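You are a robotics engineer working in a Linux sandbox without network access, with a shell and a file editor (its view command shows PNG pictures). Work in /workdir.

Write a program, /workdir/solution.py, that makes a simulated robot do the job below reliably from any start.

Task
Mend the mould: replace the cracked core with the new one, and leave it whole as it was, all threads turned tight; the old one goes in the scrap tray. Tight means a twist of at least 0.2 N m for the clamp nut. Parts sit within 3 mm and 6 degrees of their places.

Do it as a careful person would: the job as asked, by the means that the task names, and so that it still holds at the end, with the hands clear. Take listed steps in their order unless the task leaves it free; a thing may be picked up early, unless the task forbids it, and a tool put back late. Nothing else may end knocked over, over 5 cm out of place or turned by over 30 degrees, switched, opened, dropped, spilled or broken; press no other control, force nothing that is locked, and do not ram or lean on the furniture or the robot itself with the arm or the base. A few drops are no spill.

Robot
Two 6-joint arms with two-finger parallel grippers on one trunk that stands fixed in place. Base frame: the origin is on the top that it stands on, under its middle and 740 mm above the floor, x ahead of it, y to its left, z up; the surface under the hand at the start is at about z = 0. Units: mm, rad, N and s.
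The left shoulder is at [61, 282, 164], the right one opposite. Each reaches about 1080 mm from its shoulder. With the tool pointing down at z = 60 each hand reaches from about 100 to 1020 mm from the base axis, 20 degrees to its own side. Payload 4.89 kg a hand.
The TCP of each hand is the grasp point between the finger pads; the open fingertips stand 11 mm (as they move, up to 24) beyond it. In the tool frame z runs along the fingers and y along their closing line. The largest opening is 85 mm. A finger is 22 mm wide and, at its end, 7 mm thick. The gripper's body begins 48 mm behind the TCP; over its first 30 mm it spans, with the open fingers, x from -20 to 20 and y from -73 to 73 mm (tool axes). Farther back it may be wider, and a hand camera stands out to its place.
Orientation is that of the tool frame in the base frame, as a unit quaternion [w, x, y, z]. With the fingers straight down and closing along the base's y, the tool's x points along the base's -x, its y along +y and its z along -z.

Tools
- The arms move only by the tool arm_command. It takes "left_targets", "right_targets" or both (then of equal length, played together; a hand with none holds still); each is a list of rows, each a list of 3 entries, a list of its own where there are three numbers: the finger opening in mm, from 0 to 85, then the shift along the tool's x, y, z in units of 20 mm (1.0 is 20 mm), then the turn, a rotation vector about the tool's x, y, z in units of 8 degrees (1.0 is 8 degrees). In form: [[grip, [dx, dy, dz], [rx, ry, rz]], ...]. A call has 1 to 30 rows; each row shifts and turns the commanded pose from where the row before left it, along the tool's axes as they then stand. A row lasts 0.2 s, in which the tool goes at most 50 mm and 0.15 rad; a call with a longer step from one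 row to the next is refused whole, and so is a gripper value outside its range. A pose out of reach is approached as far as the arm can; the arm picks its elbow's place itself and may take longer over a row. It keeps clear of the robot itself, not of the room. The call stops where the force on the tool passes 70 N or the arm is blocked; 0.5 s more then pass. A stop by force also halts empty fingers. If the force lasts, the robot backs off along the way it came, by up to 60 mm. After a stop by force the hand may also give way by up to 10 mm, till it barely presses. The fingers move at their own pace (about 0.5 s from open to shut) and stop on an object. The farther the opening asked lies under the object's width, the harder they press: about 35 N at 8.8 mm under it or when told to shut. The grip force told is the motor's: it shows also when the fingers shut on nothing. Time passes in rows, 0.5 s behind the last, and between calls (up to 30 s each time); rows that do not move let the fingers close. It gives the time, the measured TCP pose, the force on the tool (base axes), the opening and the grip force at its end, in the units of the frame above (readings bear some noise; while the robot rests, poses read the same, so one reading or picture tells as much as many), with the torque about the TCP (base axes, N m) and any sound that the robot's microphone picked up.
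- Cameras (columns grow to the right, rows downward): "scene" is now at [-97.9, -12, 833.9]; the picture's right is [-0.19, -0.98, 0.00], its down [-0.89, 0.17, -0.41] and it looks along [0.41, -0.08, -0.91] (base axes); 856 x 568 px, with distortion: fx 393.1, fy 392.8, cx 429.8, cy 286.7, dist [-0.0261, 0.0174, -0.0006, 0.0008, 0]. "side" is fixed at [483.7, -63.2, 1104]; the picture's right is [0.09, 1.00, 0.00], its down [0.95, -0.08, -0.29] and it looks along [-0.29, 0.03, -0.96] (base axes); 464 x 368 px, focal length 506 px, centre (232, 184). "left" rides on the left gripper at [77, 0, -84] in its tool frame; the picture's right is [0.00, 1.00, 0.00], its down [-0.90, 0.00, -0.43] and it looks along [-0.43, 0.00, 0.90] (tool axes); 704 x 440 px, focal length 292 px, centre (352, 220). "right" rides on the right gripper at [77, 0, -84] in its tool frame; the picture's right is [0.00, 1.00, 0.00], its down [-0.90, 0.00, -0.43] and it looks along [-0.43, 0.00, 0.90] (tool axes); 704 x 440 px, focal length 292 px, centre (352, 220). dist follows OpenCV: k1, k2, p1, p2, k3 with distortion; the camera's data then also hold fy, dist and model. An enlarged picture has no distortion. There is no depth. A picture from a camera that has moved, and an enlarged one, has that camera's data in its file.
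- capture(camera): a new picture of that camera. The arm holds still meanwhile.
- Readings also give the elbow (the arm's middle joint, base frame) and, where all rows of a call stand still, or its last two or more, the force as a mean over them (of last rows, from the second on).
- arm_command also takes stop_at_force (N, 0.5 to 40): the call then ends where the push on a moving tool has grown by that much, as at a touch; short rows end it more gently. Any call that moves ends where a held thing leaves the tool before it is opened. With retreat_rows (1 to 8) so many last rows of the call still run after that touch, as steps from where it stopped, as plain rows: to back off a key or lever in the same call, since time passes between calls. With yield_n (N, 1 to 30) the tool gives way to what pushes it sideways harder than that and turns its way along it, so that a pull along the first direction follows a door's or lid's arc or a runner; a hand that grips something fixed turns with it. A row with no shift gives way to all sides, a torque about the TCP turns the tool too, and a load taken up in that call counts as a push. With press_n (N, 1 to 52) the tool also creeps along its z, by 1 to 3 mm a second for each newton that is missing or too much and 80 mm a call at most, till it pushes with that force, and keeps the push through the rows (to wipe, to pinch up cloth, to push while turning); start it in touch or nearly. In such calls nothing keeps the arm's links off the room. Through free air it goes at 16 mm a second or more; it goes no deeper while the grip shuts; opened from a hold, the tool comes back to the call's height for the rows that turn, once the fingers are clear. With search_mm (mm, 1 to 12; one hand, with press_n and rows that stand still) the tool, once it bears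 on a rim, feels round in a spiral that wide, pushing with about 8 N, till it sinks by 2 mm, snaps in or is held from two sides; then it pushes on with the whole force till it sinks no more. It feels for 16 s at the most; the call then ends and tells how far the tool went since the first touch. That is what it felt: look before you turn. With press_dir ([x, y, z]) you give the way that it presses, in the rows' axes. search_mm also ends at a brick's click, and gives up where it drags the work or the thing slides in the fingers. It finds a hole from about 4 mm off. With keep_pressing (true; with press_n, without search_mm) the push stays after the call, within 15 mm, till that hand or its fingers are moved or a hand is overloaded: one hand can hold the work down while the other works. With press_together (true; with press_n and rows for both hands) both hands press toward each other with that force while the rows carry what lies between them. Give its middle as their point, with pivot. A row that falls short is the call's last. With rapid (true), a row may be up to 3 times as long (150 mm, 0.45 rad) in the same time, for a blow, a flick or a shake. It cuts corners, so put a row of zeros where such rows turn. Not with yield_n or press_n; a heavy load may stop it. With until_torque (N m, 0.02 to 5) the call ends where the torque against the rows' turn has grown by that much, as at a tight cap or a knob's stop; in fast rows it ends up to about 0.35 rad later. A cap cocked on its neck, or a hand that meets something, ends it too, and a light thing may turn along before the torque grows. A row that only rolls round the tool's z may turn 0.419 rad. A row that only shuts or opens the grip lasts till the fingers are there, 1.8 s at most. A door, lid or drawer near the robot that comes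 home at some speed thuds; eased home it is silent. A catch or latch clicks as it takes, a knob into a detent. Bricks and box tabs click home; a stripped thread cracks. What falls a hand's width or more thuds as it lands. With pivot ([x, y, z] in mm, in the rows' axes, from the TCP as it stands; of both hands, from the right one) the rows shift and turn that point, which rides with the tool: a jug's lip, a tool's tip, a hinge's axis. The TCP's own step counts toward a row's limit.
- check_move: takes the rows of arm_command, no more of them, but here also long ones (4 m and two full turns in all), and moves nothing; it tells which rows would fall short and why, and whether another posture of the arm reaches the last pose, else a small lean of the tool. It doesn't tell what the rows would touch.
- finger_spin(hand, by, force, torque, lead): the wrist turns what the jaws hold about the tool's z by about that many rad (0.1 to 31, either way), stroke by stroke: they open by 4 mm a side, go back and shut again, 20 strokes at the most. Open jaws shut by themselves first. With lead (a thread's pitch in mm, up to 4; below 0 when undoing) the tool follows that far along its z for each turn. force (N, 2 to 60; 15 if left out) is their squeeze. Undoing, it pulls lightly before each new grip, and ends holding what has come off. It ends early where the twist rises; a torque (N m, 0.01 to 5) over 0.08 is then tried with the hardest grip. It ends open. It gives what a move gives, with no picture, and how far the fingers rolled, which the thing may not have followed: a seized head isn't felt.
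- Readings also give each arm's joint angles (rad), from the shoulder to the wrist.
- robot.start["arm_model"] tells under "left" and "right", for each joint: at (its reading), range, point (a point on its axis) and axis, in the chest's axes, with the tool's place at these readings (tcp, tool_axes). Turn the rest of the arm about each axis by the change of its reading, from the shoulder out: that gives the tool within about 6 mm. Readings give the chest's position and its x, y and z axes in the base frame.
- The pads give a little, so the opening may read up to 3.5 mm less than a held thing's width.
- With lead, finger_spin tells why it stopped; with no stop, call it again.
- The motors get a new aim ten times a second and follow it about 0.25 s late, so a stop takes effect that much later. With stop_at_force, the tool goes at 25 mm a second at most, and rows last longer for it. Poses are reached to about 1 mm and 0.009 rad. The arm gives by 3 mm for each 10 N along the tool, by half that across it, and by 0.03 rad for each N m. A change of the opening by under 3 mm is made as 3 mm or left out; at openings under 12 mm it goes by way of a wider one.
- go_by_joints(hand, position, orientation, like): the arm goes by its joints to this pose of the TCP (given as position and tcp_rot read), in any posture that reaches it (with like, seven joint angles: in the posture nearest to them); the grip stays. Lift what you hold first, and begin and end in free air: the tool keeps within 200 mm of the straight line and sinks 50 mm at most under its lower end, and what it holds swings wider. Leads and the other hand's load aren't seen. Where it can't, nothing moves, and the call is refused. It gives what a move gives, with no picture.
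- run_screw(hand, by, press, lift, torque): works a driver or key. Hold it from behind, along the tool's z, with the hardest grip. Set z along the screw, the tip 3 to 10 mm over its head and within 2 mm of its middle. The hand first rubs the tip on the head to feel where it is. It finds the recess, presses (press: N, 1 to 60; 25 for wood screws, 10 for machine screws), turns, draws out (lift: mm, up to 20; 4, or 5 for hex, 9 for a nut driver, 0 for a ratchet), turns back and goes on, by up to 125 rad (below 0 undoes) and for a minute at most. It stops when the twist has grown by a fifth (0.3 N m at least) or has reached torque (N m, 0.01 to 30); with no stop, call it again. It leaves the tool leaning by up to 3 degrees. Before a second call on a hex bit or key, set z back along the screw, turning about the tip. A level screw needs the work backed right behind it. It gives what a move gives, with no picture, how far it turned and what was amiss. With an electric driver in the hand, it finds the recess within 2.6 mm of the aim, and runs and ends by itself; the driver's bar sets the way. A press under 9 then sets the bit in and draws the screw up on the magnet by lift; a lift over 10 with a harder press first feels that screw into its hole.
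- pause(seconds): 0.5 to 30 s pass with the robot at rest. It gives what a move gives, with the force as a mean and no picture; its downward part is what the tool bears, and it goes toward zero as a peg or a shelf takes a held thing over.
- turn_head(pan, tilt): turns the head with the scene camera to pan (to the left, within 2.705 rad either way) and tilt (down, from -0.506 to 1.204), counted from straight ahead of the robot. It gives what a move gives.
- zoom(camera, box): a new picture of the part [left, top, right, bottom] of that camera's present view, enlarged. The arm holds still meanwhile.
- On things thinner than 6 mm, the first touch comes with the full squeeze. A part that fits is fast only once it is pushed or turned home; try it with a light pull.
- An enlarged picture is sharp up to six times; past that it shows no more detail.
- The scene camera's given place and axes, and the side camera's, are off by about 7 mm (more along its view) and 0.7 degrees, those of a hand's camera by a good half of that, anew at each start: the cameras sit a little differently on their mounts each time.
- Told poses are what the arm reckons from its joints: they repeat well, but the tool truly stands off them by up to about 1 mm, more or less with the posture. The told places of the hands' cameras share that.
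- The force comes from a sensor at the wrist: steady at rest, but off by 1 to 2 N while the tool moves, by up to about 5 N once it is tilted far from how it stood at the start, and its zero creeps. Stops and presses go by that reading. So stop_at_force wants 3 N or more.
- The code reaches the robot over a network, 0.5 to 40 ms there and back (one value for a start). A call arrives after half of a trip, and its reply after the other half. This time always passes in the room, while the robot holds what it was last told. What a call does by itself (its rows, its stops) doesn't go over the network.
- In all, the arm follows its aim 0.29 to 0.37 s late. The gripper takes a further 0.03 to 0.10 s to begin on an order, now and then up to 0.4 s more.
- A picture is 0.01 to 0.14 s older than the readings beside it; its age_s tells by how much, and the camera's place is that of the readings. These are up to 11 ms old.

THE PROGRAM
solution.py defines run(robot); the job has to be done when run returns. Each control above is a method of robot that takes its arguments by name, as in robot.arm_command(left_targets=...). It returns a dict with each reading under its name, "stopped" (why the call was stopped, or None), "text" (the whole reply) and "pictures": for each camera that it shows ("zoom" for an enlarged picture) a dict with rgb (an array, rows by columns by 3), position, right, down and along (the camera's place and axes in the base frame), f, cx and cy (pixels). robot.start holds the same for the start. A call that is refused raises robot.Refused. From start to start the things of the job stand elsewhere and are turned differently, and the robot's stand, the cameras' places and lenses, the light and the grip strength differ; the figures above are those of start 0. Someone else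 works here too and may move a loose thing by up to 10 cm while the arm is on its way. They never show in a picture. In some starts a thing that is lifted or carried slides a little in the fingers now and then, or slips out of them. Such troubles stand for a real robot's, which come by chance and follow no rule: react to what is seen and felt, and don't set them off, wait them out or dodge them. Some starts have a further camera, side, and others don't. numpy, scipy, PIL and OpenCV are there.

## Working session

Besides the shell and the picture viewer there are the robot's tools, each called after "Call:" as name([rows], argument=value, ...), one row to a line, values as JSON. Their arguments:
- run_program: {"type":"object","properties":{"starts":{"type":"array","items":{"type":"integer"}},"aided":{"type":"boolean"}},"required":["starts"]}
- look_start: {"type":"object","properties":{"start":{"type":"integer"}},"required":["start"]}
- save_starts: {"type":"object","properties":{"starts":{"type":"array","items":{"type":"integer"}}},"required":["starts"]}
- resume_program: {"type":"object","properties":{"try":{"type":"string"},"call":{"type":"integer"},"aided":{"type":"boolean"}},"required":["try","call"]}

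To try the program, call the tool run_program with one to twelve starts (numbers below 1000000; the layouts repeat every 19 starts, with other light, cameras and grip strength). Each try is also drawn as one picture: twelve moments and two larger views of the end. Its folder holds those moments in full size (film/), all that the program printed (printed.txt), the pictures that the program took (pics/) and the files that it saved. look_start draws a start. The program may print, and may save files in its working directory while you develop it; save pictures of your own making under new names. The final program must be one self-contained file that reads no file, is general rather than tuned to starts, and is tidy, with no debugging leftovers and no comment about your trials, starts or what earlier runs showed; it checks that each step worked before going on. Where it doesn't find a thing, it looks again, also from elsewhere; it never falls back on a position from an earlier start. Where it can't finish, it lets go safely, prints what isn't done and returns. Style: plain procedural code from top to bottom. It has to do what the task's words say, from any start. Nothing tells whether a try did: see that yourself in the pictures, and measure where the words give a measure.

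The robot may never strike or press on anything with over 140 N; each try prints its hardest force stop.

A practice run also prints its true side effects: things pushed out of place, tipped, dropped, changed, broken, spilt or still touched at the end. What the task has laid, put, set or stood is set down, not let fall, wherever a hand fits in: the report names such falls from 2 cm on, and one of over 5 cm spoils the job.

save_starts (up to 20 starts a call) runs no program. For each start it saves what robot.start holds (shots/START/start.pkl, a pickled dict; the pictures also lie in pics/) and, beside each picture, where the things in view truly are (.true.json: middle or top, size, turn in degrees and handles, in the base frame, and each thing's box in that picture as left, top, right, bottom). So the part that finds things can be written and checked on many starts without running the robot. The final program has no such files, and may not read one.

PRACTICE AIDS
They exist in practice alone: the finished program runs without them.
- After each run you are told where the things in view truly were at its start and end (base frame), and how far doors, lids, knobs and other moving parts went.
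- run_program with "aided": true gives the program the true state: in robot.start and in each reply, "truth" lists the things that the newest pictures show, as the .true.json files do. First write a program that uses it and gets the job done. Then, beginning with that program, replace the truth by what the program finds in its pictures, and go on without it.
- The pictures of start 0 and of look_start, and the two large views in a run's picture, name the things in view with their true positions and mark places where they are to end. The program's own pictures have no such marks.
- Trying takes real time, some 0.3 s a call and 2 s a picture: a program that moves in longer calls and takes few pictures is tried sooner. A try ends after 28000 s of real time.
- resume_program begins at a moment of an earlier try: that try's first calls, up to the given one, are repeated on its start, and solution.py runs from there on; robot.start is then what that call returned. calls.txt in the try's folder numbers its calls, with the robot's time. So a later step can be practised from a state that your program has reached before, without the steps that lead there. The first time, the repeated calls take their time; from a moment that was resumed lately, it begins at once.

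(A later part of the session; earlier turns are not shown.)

Call:
run_program(starts=[357508,236217,494424,208226,99080,182303,778942,778336,563390,167272,174164,11707])

```text
start 357508: the program ran to its end; ended at 619 s after 290 calls; force stops 0; side effects: none; picture: runs/036_start357508/film.png
truly, at the start (base frame, mm): new core middle [128.0, 123.0, 13.0], turned -170.0 degrees; cavity plate middle [275.0, 150.0, 83.0], turned -90.0 degrees; sprue bush middle [275.0, 150.0, 94.0], turned -90.0 degrees; locating ring middle [275.0, 150.0, 104.0], turned -90.0 degrees; guide bush middle [275.0, 218.0, 89.0], turned -90.0 degrees; guide bush middle [275.0, 82.0, 89.0], turned -90.0 degrees; clamp nut middle [275.0, 218.0, 114.0], turned -90.0 degrees; clamp nut middle [275.0, 82.0, 114.0], turned -90.0 degrees; scrap tray top [312.0, -139.0, 4.0], turned 81.0 degrees; leaflet middle [508.0, 65.0, 133.0], turned -90.0 degrees; scrap tray middle [312.0, -139.0, 16.0], turned 81.0 degrees
truly, at the end (base frame, mm): new core middle [275.0, 125.0, 73.0], turned -170.0 degrees; cavity plate middle [275.0, 151.0, 83.0], turned -90.0 degrees; sprue bush middle [275.0, 150.0, 94.0], turned -96.0 degrees; locating ring middle [275.0, 150.0, 104.0], turned -91.0 degrees; guide bush middle [275.0, 218.0, 89.0], turned -91.0 degrees; guide bush middle [275.0, 82.0, 89.0], turned -71.0 degrees; clamp nut middle [275.0, 218.0, 113.0], turned 164.0 degrees; clamp nut middle [275.0, 82.0, 113.0], turned -160.0 degrees; cracked core middle [311.0, -138.0, 17.0], turned -98.0 degrees; scrap tray top [312.0, -139.0, 4.0], turned 81.0 degrees; leaflet middle [508.0, 65.0, 133.0], turned -90.0 degrees; scrap tray middle [312.0, -139.0, 16.0],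 turned 81.0 degrees
Done: the mould is whole with the new core, and the cracked one is in the scrap tray.

start 236217: the program ran to its end; ended at 619 s after 288 calls; force stops 0; side effects: none; picture: runs/036_start236217/film.png
truly, at the start (base frame, mm): new core middle [277.0, -237.0, 13.0], turned -9.0 degrees; cavity plate middle [275.0, 50.0, 83.0], turned -90.0 degrees; sprue bush middle [275.0, 50.0, 94.0], turned -90.0 degrees; locating ring middle [275.0, 50.0, 104.0], turned -90.0 degrees; guide bush middle [275.0, 118.0, 89.0], turned -90.0 degrees; guide bush middle [275.0, -18.0, 89.0], turned -90.0 degrees; clamp nut middle [275.0, 118.0, 114.0], turned -90.0 degrees; clamp nut middle [275.0, -18.0, 114.0], turned -90.0 degrees; scrap tray top [328.0, -121.0, 4.0], turned -168.0 degrees; leaflet middle [581.0, 110.0, 133.0], turned -98.0 degrees; scrap tray middle [328.0, -121.0, 16.0], turned -168.0 degrees
truly, at the end (base frame, mm): new core middle [275.0, 24.0, 73.0], turned -24.0 degrees; cavity plate middle [275.0, 50.0, 83.0], turned -90.0 degrees; sprue bush middle [275.0, 50.0, 94.0], turned -90.0 degrees; locating ring middle [275.0, 50.0, 104.0], turned -90.0 degrees; guide bush middle [275.0, 118.0, 89.0], turned -90.0 degrees; guide bush middle [275.0, -18.0, 89.0], turned -91.0 degrees; clamp nut middle [275.0, 118.0, 113.0], turned -111.0 degrees; clamp nut middle [275.0, -18.0, 113.0], turned -124.0 degrees; cracked core middle [325.0, -122.0, 17.0], turned -78.0 degrees; scrap tray top [328.0, -121.0, 4.0], turned -168.0 degrees; scrap tray middle [328.0, -121.0, 16.0], turned -168.0 degrees; leaflet middle [581.0, 110.0, 133.0], turned -98.0 degrees
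Done: the mould is whole with the new core, and the cracked one is in the scrap tray.

start 494424: the program ran to its end; ended at 646 s after 294 calls; force stops 0; side effects: none; picture: runs/036_start494424/film.png
truly, at the start (base frame, mm): new core middle [351.0, -70.0, 13.0], turned 16.0 degrees; cavity plate middle [325.0, 100.0, 83.0], turned -90.0 degrees; sprue bush middle [325.0, 100.0, 94.0], turned -90.0 degrees; locating ring middle [325.0, 100.0, 104.0], turned -90.0 degrees; guide bush middle [325.0, 168.0, 89.0], turned -90.0 degrees; guide bush middle [325.0, 32.0, 89.0], turned -90.0 degrees; clamp nut middle [325.0, 168.0, 114.0], turned -90.0 degrees; clamp nut middle [325.0, 32.0, 114.0], turned -90.0 degrees; scrap tray top [250.0, -215.0, 4.0], turned 30.0 degrees; leaflet middle [562.0, 33.0, 133.0], turned -95.0 degrees; scrap tray middle [250.0, -215.0, 16.0], turned 30.0 degrees
truly, at the end (base frame, mm): new core middle [325.0, 74.0, 73.0], turned 15.0 degrees; cavity plate middle [325.0, 100.0, 83.0], turned -91.0 degrees; sprue bush middle [325.0, 100.0, 94.0], turned -91.0 degrees; locating ring middle [325.0, 100.0, 104.0], turned -91.0 degrees; guide bush middle [325.0, 168.0, 89.0], turned -92.0 degrees; guide bush middle [325.0, 32.0, 89.0], turned -91.0 degrees; clamp nut middle [325.0, 168.0, 113.0], turned -102.0 degrees; clamp nut middle [325.0, 32.0, 113.0], turned 117.0 degrees; cracked core middle [248.0, -216.0, 17.0], turned -90.0 degrees; scrap tray top [250.0, -215.0, 4.0], turned 30.0 degrees; leaflet middle [562.0, 33.0, 133.0], turned -95.0 degrees
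Done: the mould is whole with the new core, and the cracked one is in the scrap tray.

start 208226: the program ran to its end; ended at 659 s after 321 calls; force stops 0; side effects: none; picture: runs/036_start208226/film.png
truly, at the start (base frame, mm): new core middle [89.0, -23.0, 13.0], turned -44.0 degrees; cavity plate middle [175.0, 200.0, 83.0], turned -90.0 degrees; sprue bush middle [175.0, 200.0, 94.0], turned -90.0 degrees; locating ring middle [175.0, 200.0, 104.0], turned -90.0 degrees; guide bush middle [175.0, 268.0, 89.0], turned -90.0 degrees; guide bush middle [175.0, 132.0, 89.0], turned -90.0 degrees; clamp nut middle [175.0, 268.0, 114.0], turned -90.0 degrees; clamp nut middle [175.0, 132.0, 114.0], turned -90.0 degrees; scrap tray top [270.0, -140.0, 4.0], turned -90.0 degrees; leaflet middle [390.0, 317.0, 133.0], turned -82.0 degrees; scrap tray middle [270.0, -140.0, 16.0], turned -90.0 degrees
truly, at the end (base frame, mm): new core middle [175.0, 174.0, 73.0], turned -119.0 degrees; cavity plate middle [175.0, 200.0, 83.0], turned -90.0 degrees; sprue bush middle [175.0, 199.0, 94.0], turned -87.0 degrees; locating ring middle [175.0, 199.0, 104.0], turned -89.0 degrees; guide bush middle [175.0, 268.0, 89.0], turned -101.0 degrees; guide bush middle [175.0, 132.0, 89.0], turned -82.0 degrees; clamp nut middle [175.0, 268.0, 113.0], turned 53.0 degrees; clamp nut middle [175.0, 132.0, 113.0], turned 49.0 degrees; cracked core middle [273.0, -137.0, 17.0], turned -94.0 degrees; scrap tray top [270.0, -140.0, 4.0], turned -90.0 degrees; leaflet middle [390.0, 317.0, 133.0], turned -82.0 degrees
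Done: the mould is whole with the new core, and the cracked one is in the scrap tray.

start 99080: the program ran to its end; ended at 623 s after 292 calls; force stops 0; side effects: none; picture: runs/036_start99080/film.png
truly, at the start (base frame, mm): new core middle [157.0, -116.0, 13.0], turned 86.0 degrees; cavity plate middle [175.0, 100.0, 83.0], turned -90.0 degrees; sprue bush middle [175.0, 100.0, 94.0], turned -90.0 degrees; locating ring middle [175.0, 100.0, 104.0], turned -90.0 degrees; guide bush middle [175.0, 168.0, 89.0], turned -90.0 degrees; guide bush middle [175.0, 32.0, 89.0], turned -90.0 degrees; clamp nut middle [175.0, 168.0, 114.0], turned -90.0 degrees; clamp nut middle [175.0, 32.0, 114.0], turned -90.0 degrees; scrap tray top [270.0, -240.0, 4.0], turned -90.0 degrees; leaflet middle [473.0, 101.0, 133.0], turned -102.0 degrees
truly, at the end (base frame, mm): new core middle [175.0, 74.0, 73.0], turned 86.0 degrees; cavity plate middle [176.0, 100.0, 83.0], turned -90.0 degrees; sprue bush middle [176.0, 100.0, 94.0], turned -90.0 degrees; locating ring middle [175.0, 100.0, 104.0], turned -90.0 degrees; guide bush middle [175.0, 168.0, 89.0], turned -91.0 degrees; guide bush middle [175.0, 32.0, 89.0], turned -90.0 degrees; clamp nut middle [175.0, 168.0, 113.0], turned -101.0 degrees; clamp nut middle [175.0, 32.0, 113.0], turned 162.0 degrees; cracked core middle [273.0, -238.0, 17.0], turned -90.0 degrees; scrap tray top [270.0, -240.0, 4.0], turned -90.0 degrees; leaflet middle [473.0, 101.0, 133.0], turned -102.0 degrees
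Done: the mould is whole with the new core, and the cracked one is in the scrap tray.

start 182303: the program ran to its end; ended at 622 s after 296 calls; force stops 0; side effects: none; picture: runs/036_start182303/film.png
truly, at the start (base frame, mm): new core middle [98.0, 37.0, 13.0], turned 116.0 degrees; cavity plate middle [175.0, 50.0, 83.0], turned -90.0 degrees; sprue bush middle [175.0, 50.0, 94.0], turned -90.0 degrees; locating ring middle [175.0, 50.0, 104.0], turned -90.0 degrees; guide bush middle [175.0, 118.0, 89.0], turned -90.0 degrees; guide bush middle [175.0, -18.0, 89.0], turned -90.0 degrees; clamp nut middle [175.0, 118.0, 114.0], turned -90.0 degrees; clamp nut middle [175.0, -18.0, 114.0], turned -90.0 degrees; scrap tray top [62.0, -222.0, 4.0], turned 8.0 degrees; leaflet middle [484.0, 67.0, 133.0], turned -77.0 degrees
truly, at the end (base frame, mm): new core middle [175.0, 24.0, 73.0], turned 26.0 degrees; cavity plate middle [175.0, 50.0, 83.0], turned -90.0 degrees; sprue bush middle [175.0, 50.0, 94.0], turned -90.0 degrees; locating ring middle [175.0, 50.0, 104.0], turned -90.0 degrees; guide bush middle [175.0, 118.0, 89.0], turned -90.0 degrees; guide bush middle [175.0, -18.0, 89.0], turned -90.0 degrees; clamp nut middle [175.0, 118.0, 113.0], turned -99.0 degrees; clamp nut middle [175.0, -18.0, 113.0], turned -140.0 degrees; cracked core middle [65.0, -228.0, 17.0], turned -78.0 degrees; scrap tray top [62.0, -221.0, 4.0], turned 8.0 degrees; leaflet middle [484.0, 67.0, 133.0], turned -77.0 degrees; scrap tray middle [62.0, -221.0, 16.0], turned 8.0 degrees
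Done: the mould is whole with the new core, and the cracked one is in the scrap tray.

start 778942: the program ran to its end; ended at 626 s after 311 calls; force stops 0; side effects: none; picture: runs/036_start778942/film.png
truly, at the start (base frame, mm): new core middle [226.0, -123.0, 13.0], turned 173.0 degrees; cavity plate middle [225.0, 150.0, 83.0], turned -90.0 degrees; sprue bush middle [225.0, 150.0, 94.0], turned -90.0 degrees; locating ring middle [225.0, 150.0, 104.0], turned -90.0 degrees; guide bush middle [225.0, 218.0, 89.0], turned -90.0 degrees; guide bush middle [225.0, 82.0, 89.0], turned -90.0 degrees; clamp nut middle [225.0, 218.0, 114.0], turned -90.0 degrees; clamp nut middle [225.0, 82.0, 114.0], turned -90.0 degrees; scrap tray top [320.0, -190.0, 4.0], turned -90.0 degrees; leaflet middle [504.0, 272.0, 133.0], turned -106.0 degrees; scrap tray middle [320.0, -190.0, 16.0], turned -90.0 degrees
truly, at the end (base frame, mm): new core middle [225.0, 124.0, 73.0], turned 129.0 degrees; cavity plate middle [225.0, 150.0, 83.0], turned -90.0 degrees; sprue bush middle [225.0, 150.0, 94.0], turned -90.0 degrees; locating ring middle [225.0, 150.0, 104.0], turned -90.0 degrees; guide bush middle [225.0, 218.0, 89.0], turned -91.0 degrees; guide bush middle [225.0, 82.0, 89.0], turned -93.0 degrees; clamp nut middle [225.0, 218.0, 113.0], turned -103.0 degrees; clamp nut middle [225.0, 82.0, 113.0], turned -17.0 degrees; cracked core middle [322.0, -192.0, 17.0], turned -90.0 degrees; scrap tray top [320.0, -190.0, 4.0], turned -90.0 degrees; leaflet middle [504.0, 272.0, 133.0], turned -106.0 degrees
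Done: the mould is whole with the new core, and the cracked one is in the scrap tray.

start 778336: the program ran to its end; ended at 653 s after 321 calls; force stops 0; side effects: none; picture: runs/036_start778336/film.png
truly, at the start (base frame, mm): new core middle [185.0, -29.0, 13.0], turned 56.0 degrees; cavity plate middle [225.0, 150.0, 83.0], turned -90.0 degrees; sprue bush middle [225.0, 150.0, 94.0], turned -90.0 degrees; locating ring middle [225.0, 150.0, 104.0], turned -90.0 degrees; guide bush middle [225.0, 218.0, 89.0], turned -90.0 degrees; guide bush middle [225.0, 82.0, 89.0], turned -90.0 degrees; clamp nut middle [225.0, 218.0, 114.0], turned -90.0 degrees; clamp nut middle [225.0, 82.0, 114.0], turned -90.0 degrees; scrap tray top [320.0, -190.0, 4.0], turned -90.0 degrees; leaflet middle [504.0, 282.0, 133.0], turned -69.0 degrees
truly, at the end (base frame, mm): new core middle [225.0, 124.0, 73.0], turned 56.0 degrees; cavity plate middle [225.0, 150.0, 83.0], turned -90.0 degrees; sprue bush middle [225.0, 150.0, 94.0], turned -90.0 degrees; locating ring middle [226.0, 150.0, 104.0], turned -90.0 degrees; guide bush middle [225.0, 218.0, 89.0], turned -90.0 degrees; guide bush middle [225.0, 82.0, 89.0], turned -91.0 degrees; clamp nut middle [225.0, 218.0, 113.0], turned 167.0 degrees; clamp nut middle [225.0, 82.0, 113.0], turned 152.0 degrees; cracked core middle [321.0, -189.0, 17.0], turned -90.0 degrees; scrap tray top [321.0, -195.0, 4.0], turned -89.0 degrees; leaflet middle [504.0, 282.0, 133.0], turned -69.0 degrees
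Done: the mould is whole with the new core, and the cracked one is in the scrap tray.

start 563390: the program ran to its end; ended at 687 s after 328 calls; force stops 0; side effects: none; picture: runs/036_start563390/film.png
truly, at the start (base frame, mm): new core middle [300.0, -24.0, 13.0], turned 33.0 degrees; cavity plate middle [225.0, 100.0, 83.0], turned -90.0 degrees; sprue bush middle [225.0, 100.0, 94.0], turned -90.0 degrees; locating ring middle [225.0, 100.0, 104.0], turned -90.0 degrees; guide bush middle [225.0, 168.0, 89.0], turned -90.0 degrees; guide bush middle [225.0, 32.0, 89.0], turned -90.0 degrees; clamp nut middle [225.0, 168.0, 114.0], turned -90.0 degrees; clamp nut middle [225.0, 32.0, 114.0], turned -90.0 degrees; scrap tray top [198.0, -191.0, 4.0], turned -94.0 degrees; leaflet middle [541.0, -5.0, 133.0], turned -100.0 degrees
truly, at the end (base frame, mm): new core middle [225.0, 74.0, 73.0], turned 46.0 degrees; cavity plate middle [224.0, 100.0, 83.0], turned -90.0 degrees; sprue bush middle [224.0, 100.0, 94.0], turned -90.0 degrees; locating ring middle [224.0, 100.0, 104.0], turned -90.0 degrees; guide bush middle [225.0, 168.0, 89.0], turned -90.0 degrees; guide bush middle [225.0, 32.0, 89.0], turned -91.0 degrees; clamp nut middle [225.0, 168.0, 113.0], turned -103.0 degrees; clamp nut middle [225.0, 32.0, 113.0], turned -40.0 degrees; cracked core middle [197.0, -191.0, 17.0], turned -95.0 degrees; scrap tray top [198.0, -191.0, 4.0], turned -94.0 degrees; leaflet middle [541.0, -5.0, 133.0], turned -100.0 degrees; scrap tray middle [198.0, -191.0, 16.0], turned -94.0 degrees
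Done: the mould is whole with the new core, and the cracked one is in the scrap tray.

start 167272: the program ran to its end; ended at 657 s after 311 calls; force stops 0; side effects: none; picture: runs/036_start167272/film.png
truly, at the start (base frame, mm): new core middle [122.0, 13.0, 13.0], turned -61.0 degrees; cavity plate middle [175.0, 150.0, 83.0], turned -90.0 degrees; sprue bush middle [175.0, 150.0, 94.0], turned -90.0 degrees; locating ring middle [175.0, 150.0, 104.0], turned -90.0 degrees; guide bush middle [175.0, 218.0, 89.0], turned -90.0 degrees; guide bush middle [175.0, 82.0, 89.0], turned -90.0 degrees; clamp nut middle [175.0, 218.0, 114.0], turned -90.0 degrees; clamp nut middle [175.0, 82.0, 114.0], turned -90.0 degrees; scrap tray top [270.0, -190.0, 4.0], turned -90.0 degrees; leaflet middle [481.0, 34.0, 133.0], turned -95.0 degrees; scrap tray middle [270.0, -190.0, 16.0], turned -90.0 degrees
truly, at the end (base frame, mm): new core middle [175.0, 124.0, 73.0], turned -2.0 degrees; cavity plate middle [175.0, 150.0, 83.0], turned -90.0 degrees; sprue bush middle [175.0, 150.0, 94.0], turned -98.0 degrees; locating ring middle [176.0, 151.0, 104.0], turned -90.0 degrees; guide bush middle [175.0, 218.0, 89.0], turned -139.0 degrees; guide bush middle [175.0, 82.0, 89.0], turned -93.0 degrees; clamp nut middle [175.0, 218.0, 113.0], turned 79.0 degrees; clamp nut middle [175.0, 82.0, 113.0], turned -14.0 degrees; cracked core middle [270.0, -190.0, 17.0], turned -91.0 degrees; scrap tray top [270.0, -190.0, 4.0], turned -90.0 degrees; leaflet middle [481.0, 34.0, 133.0], turned -95.0 degrees
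Done: the mould is whole with the new core, and the cracked one is in the scrap tray.

start 174164: the program ran to its end; ended at 637 s after 300 calls; force stops 0; side effects: none; picture: runs/036_start174164/film.png
truly, at the start (base frame, mm): new core middle [173.0, 45.0, 13.0], turned 154.0 degrees; cavity plate middle [225.0, 200.0, 83.0], turned -90.0 degrees; sprue bush middle [225.0, 200.0, 94.0], turned -90.0 degrees; locating ring middle [225.0, 200.0, 104.0], turned -90.0 degrees; guide bush middle [225.0, 268.0, 89.0], turned -90.0 degrees; guide bush middle [225.0, 132.0, 89.0], turned -90.0 degrees; clamp nut middle [225.0, 268.0, 114.0], turned -90.0 degrees; clamp nut middle [225.0, 132.0, 114.0], turned -90.0 degrees; scrap tray top [320.0, -140.0, 4.0], turned -90.0 degrees; leaflet middle [433.0, 312.0, 133.0], turned -97.0 degrees; scrap tray middle [320.0, -140.0, 16.0], turned -90.0 degrees
truly, at the end (base frame, mm): new core middle [225.0, 174.0, 73.0], turned 154.0 degrees; cavity plate middle [225.0, 199.0, 83.0], turned -90.0 degrees; sprue bush middle [225.0, 199.0, 94.0], turned -90.0 degrees; locating ring middle [225.0, 199.0, 104.0], turned -90.0 degrees; guide bush middle [225.0, 268.0, 89.0], turned -89.0 degrees; guide bush middle [225.0, 132.0, 89.0], turned -88.0 degrees; clamp nut middle [225.0, 268.0, 113.0], turned 138.0 degrees; clamp nut middle [225.0, 132.0, 113.0], turned 164.0 degrees; cracked core middle [318.0, -137.0, 17.0], turned -90.0 degrees; scrap tray top [320.0, -140.0, 4.0], turned -90.0 degrees; leaflet middle [433.0, 312.0, 133.0], turned -97.0 degrees
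Done: the mould is whole with the new core, and the cracked one is in the scrap tray.

start 11707: the program ran to its end; ended at 685 s after 335 calls; force stops 0; side effects: none; picture: runs/036_start11707/film.png
truly, at the start (base frame, mm): new core middle [330.0, 45.0, 13.0], turned -173.0 degrees; cavity plate middle [225.0, 150.0, 83.0], turned -90.0 degrees; sprue bush middle [225.0, 150.0, 94.0], turned -90.0 degrees; locating ring middle [225.0, 150.0, 104.0], turned -90.0 degrees; guide bush middle [225.0, 218.0, 89.0], turned -90.0 degrees; guide bush middle [225.0, 82.0, 89.0], turned -90.0 degrees; clamp nut middle [225.0, 218.0, 114.0], turned -90.0 degrees; clamp nut middle [225.0, 82.0, 114.0], turned -90.0 degrees; scrap tray top [202.0, -184.0, 4.0], turned 99.0 degrees; leaflet middle [503.0, 143.0, 133.0], turned -96.0 degrees
truly, at the end (base frame, mm): new core middle [225.0, 124.0, 73.0], turned 172.0 degrees; cavity plate middle [224.0, 150.0, 83.0], turned -90.0 degrees; sprue bush middle [224.0, 150.0, 94.0], turned -87.0 degrees; locating ring middle [223.0, 150.0, 104.0], turned -87.0 degrees; guide bush middle [225.0, 218.0, 89.0], turned -73.0 degrees; guide bush middle [225.0, 82.0, 89.0], turned -87.0 degrees; clamp nut middle [225.0, 218.0, 113.0], turned -102.0 degrees; clamp nut middle [225.0, 82.0, 113.0], turned 69.0 degrees; cracked core middle [201.0, -185.0, 17.0], turned -81.0 degrees; scrap tray top [202.0, -184.0, 4.0], turned 99.0 degrees; leaflet middle [503.0, 143.0, 133.0], turned -96.0 degrees
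Done: the mould is whole with the new core, and the cracked one is in the scrap tray.
```

```bash
cd /workdir; ls runs | tail -15; for d in runs/036_start*; do echo $d $(wc -l < $d/calls.txt) $(ls $d/pics | grep -c png) "| $(cat $d/printed.txt | head -5 | tr '\n' ' ')"; done; wc -l solution.py
```

```text
035_start7004
035_start7005
035_start7006
036_start11707
036_start167272
036_start174164
036_start182303
036_start208226
036_start236217
036_start357508
036_start494424
036_start563390
036_start778336
036_start778942
036_start99080
runs/036_start11707 335 35 | Done: the mould is whole with the new core, and the cracked one is in the scrap tray. 
runs/036_start167272 311 32 | Done: the mould is whole with the new core, and the cracked one is in the scrap tray. 
runs/036_start174164 300 29 | Done: the mould is whole with the new core, and the cracked one is in the scrap tray. 
runs/036_start182303 296 29 | Done: the mould is whole with the new core, and the cracked one is in the scrap tray. 
runs/036_start208226 321 34 | Done: the mould is whole with the new core, and the cracked one is in the scrap tray. 
runs/036_start236217 288 28 | Done: the mould is whole with the new core, and the cracked one is in the scrap tray. 
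runs/036_start357508 290 28 | Done: the mould is whole with the new core, and the cracked one is in the scrap tray. 
runs/036_start494424 294 28 | Done: the mould is whole with the new core, and the cracked one is in the scrap tray. 
runs/036_start563390 328 38 | Done: the mould is whole with the new core, and the cracked one is in the scrap tray. 
runs/036_start778336 321 34 | Done: the mould is whole with the new core, and the cracked one is in the scrap tray. 
runs/036_start778942 311 33 | Done: the mould is whole with the new core, and the cracked one is in the scrap tray. 
runs/036_start99080 292 28 | Done: the mould is whole with the new core, and the cracked one is in the scrap tray. 
1381 solution.py
```

View /workdir/runs/036_start778336/film.png

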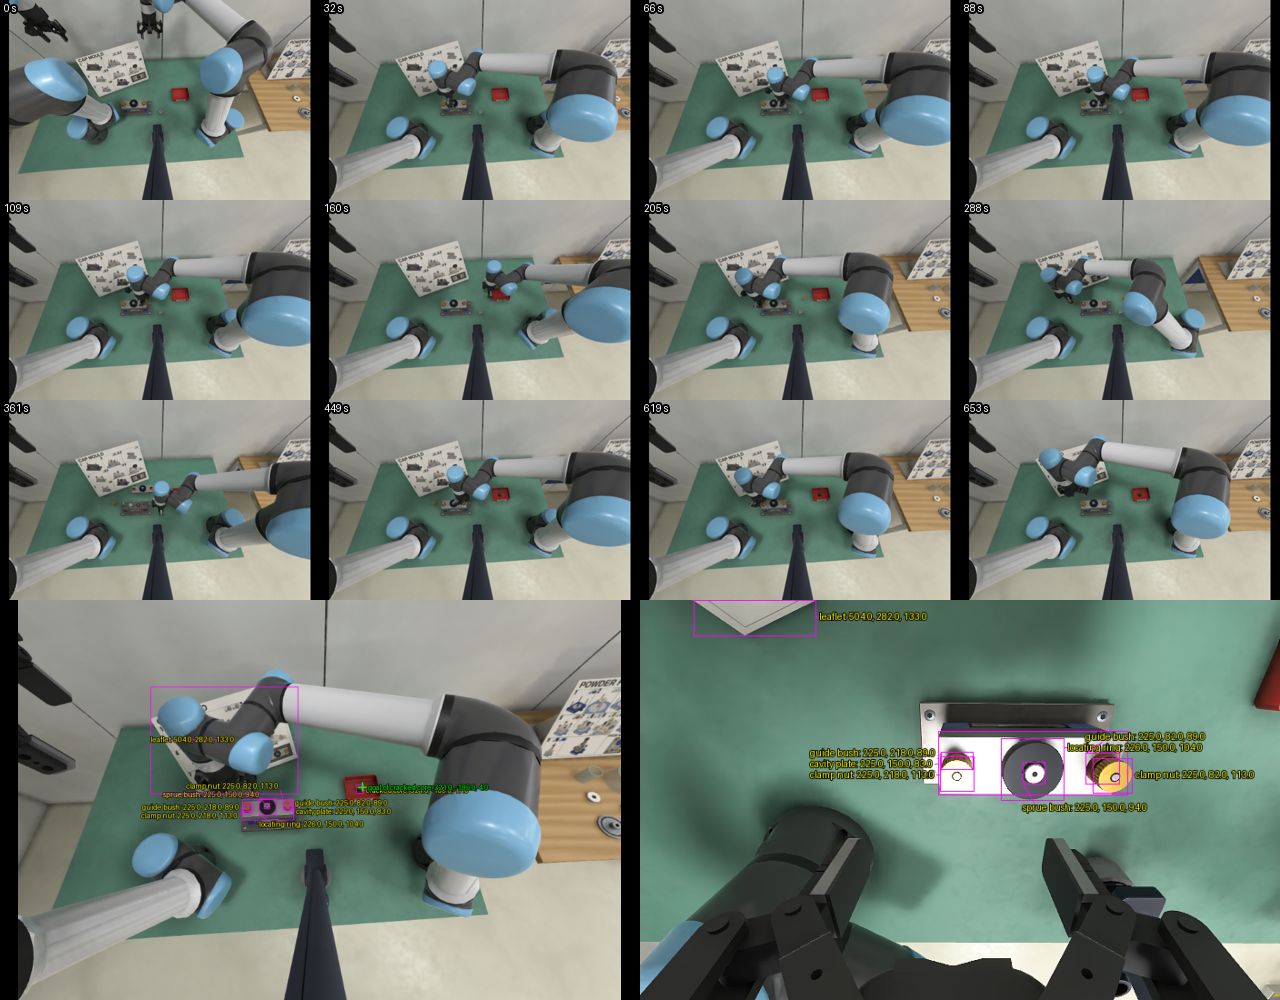

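```bash
cd /workdir; ls runs/036_start778336 runs/036_start778336/pics | head -100; cut -c1-170 runs/036_start778336/calls.txt | sed -n 1,200p
```

```text
runs/036_start778336:
calls.txt
film
film.png
pics
printed.txt
solution.py

runs/036_start778336/pics:
000_left.json
000_left.png
000_right.json
000_right.png
000_scene.json
000_scene.png
000_side.json
000_side.png
003_right.json
003_right.png
009_right.json
009_right.png
013_right.json
013_right.png
017_right.json
017_right.png
020_right.json
020_right.png
024_right.json
024_right.png
027_right.json
027_right.png
089_right.json
089_right.png
093_right.json
093_right.png
096_right.json
096_right.png
100_right.json
100_right.png
106_right.json
106_right.png
113_right.json
113_right.png
168_right.json
168_right.png
183_right.json
183_right.png
188_right.json
188_right.png
200_right.json
200_right.png
203_right.json
203_right.png
209_right.json
209_right.png
213_right.json
213_right.png
220_right.json
220_right.png
233_right.json
233_right.png
236_right.json
236_right.png
253_right.json
253_right.png
256_right.json
256_right.png
263_right.json
263_right.png
311_right.json
311_right.png
314_right.json
314_right.png
320_right.json
320_right.png
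367_right.json
367_right.png
1 0.3 s check_move
2 4.3 s arm_command
3 4.3 s capture
4 11.2 s arm_command
5 12.6 s arm_command
6 12.7 s check_move
7 15.9 s arm_command
8 16.0 s capture
9 16.2 s check_move
10 18.6 s arm_command
11 18.6 s capture
12 21.1 s check_move
13 26.4 s arm_command
14 26.4 s capture
15 26.8 s check_move
16 29.5 s arm_command
17 29.5 s capture
18 29.8 s check_move
19 32.4 s arm_command
20 32.4 s capture
21 32.8 s check_move
22 35.4 s arm_command
23 35.4 s capture
24 37.7 s check_move
25 44.4 s arm_command
26 47.2 s arm_command
27 49.7 s arm_command
28 50.9 s arm_command
29 52.0 s arm_command
30 53.2 s arm_command
31 55.5 s arm_command
32 59.3 s arm_command
33 60.6 s arm_command
34 64.8 s arm_command
35 66.1 s arm_command
36 70.1 s arm_command
37 71.3 s arm_command
38 75.6 s arm_command
39 76.8 s arm_command
40 80.9 s arm_command
41 82.1 s arm_command
42 86.4 s arm_command
43 87.6 s arm_command
44 91.7 s arm_command
45 92.9 s arm_command
46 97.2 s arm_command
47 98.4 s arm_command
48 102.5 s arm_command
49 103.7 s arm_command
50 108.0 s arm_command
51 109.2 s arm_command
52 113.2 s arm_command
53 114.6 s arm_command
54 115.8 s arm_command
55 120.1 s arm_command
56 121.3 s arm_command
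57 125.4 s arm_command
58 127.2 s arm_command
59 128.3 s arm_command
60 130.1 s arm_command
61 131.0 s check_move
62 133.2 s arm_command
63 134.5 s arm_command
64 135.9 s arm_command
65 136.0 s check_move
66 137.1 s arm_command
67 138.5 s arm_command
68 138.5 s capture
69 138.9 s check_move
70 142.3 s arm_command
71 142.3 s capture
72 142.8 s check_move
73 146.6 s arm_command
74 146.6 s capture
75 147.1 s check_move
76 150.9 s arm_command
77 150.9 s capture
78 156.3 s check_move
79 160.2 s arm_command
80 163.2 s arm_command
81 165.1 s arm_command
82 165.1 s capture
83 166.2 s check_move
84 168.0 s arm_command
85 171.8 s arm_command
86 173.1 s arm_command
87 175.3 s arm_command
88 175.3 s capture
89 176.0 s check_move
90 182.7 s arm_command
91 183.9 s arm_command
92 184.9 s arm_command
93 186.0 s arm_command
94 187.0 s arm_command
95 189.5 s arm_command
96 190.7 s arm_command
97 191.8 s arm_command
98 193.0 s arm_command
99 195.3 s arm_command
100 199.1 s arm_command
101 200.8 s arm_command
102 205.0 s arm_command
103 206.3 s arm_command
104 210.3 s arm_command
105 211.6 s arm_command
106 215.8 s arm_command
107 217.0 s arm_command
108 221.1 s arm_command
109 222.3 s arm_command
110 226.6 s arm_command
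111 227.8 s arm_command
112 232.8 s arm_command
113 234.9 s arm_command
114 239.2 s arm_command
115 240.4 s arm_command
116 245.4 s arm_command
117 247.5 s arm_command
118 251.7 s arm_command
119 253.0 s arm_command
120 257.0 s arm_command
121 258.3 s arm_command
122 259.6 s arm_command
123 263.8 s arm_command
124 265.0 s arm_command
125 269.1 s arm_command
126 270.9 s arm_command
127 271.9 s arm_command
128 273.8 s arm_command
129 275.6 s check_move
130 280.7 s arm_command
131 284.4 s arm_command
132 285.7 s arm_command
133 287.9 s arm_command
134 287.9 s capture
135 288.6 s check_move
136 290.2 s arm_command
137 293.0 s arm_command
138 294.1 s arm_command
139 295.1 s arm_command
140 298.8 s arm_command
141 300.0 s arm_command
142 303.7 s arm_command
143 305.0 s check_move
144 308.8 s arm_command
145 312.7 s arm_command
146 313.9 s arm_command
147 316.2 s arm_command
148 316.2 s capture
149 316.9 s check_move
150 318.6 s arm_command
151 322.4 s arm_command
152 322.4 s capture
153 322.8 s check_move
154 327.1 s arm_command
155 328.1 s arm_command
156 329.2 s arm_command
157 330.2 s arm_command
158 332.7 s arm_command
159 333.9 s arm_command
160 336.6 s arm_command
161 337.4 s check_move
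162 342.2 s arm_command
163 342.2 s capture
164 343.0 s check_move
165 345.5 s arm_command
166 345.5 s capture
167 346.2 s check_move
168 348.7 s arm_command
169 352.9 s arm_command
170 354.2 s arm_command
171 356.6 s arm_command
172 356.6 s capture
173 357.9 s check_move
174 360.9 s arm_command
175 360.9 s capture
176 362.0 s arm_command
177 363.0 s arm_command
178 364.1 s arm_command
179 365.1 s arm_command
180 367.8 s arm_command
181 369.0 s arm_command
182 369.0 s capture
183 369.6 s check_move
184 374.3 s arm_command
185 375.3 s arm_command
186 376.4 s arm_command
187 377.4 s arm_command
188 381.9 s arm_command
189 383.1 s arm_command
190 385.2 s arm_command
191 385.4 s check_move
192 386.4 s arm_command
193 390.3 s arm_command
194 390.3 s capture
195 390.7 s check_move
196 395.6 s arm_command
197 395.6 s capture
198 396.8 s arm_command
199 397.8 s arm_command
200 398.9 s arm_command
```

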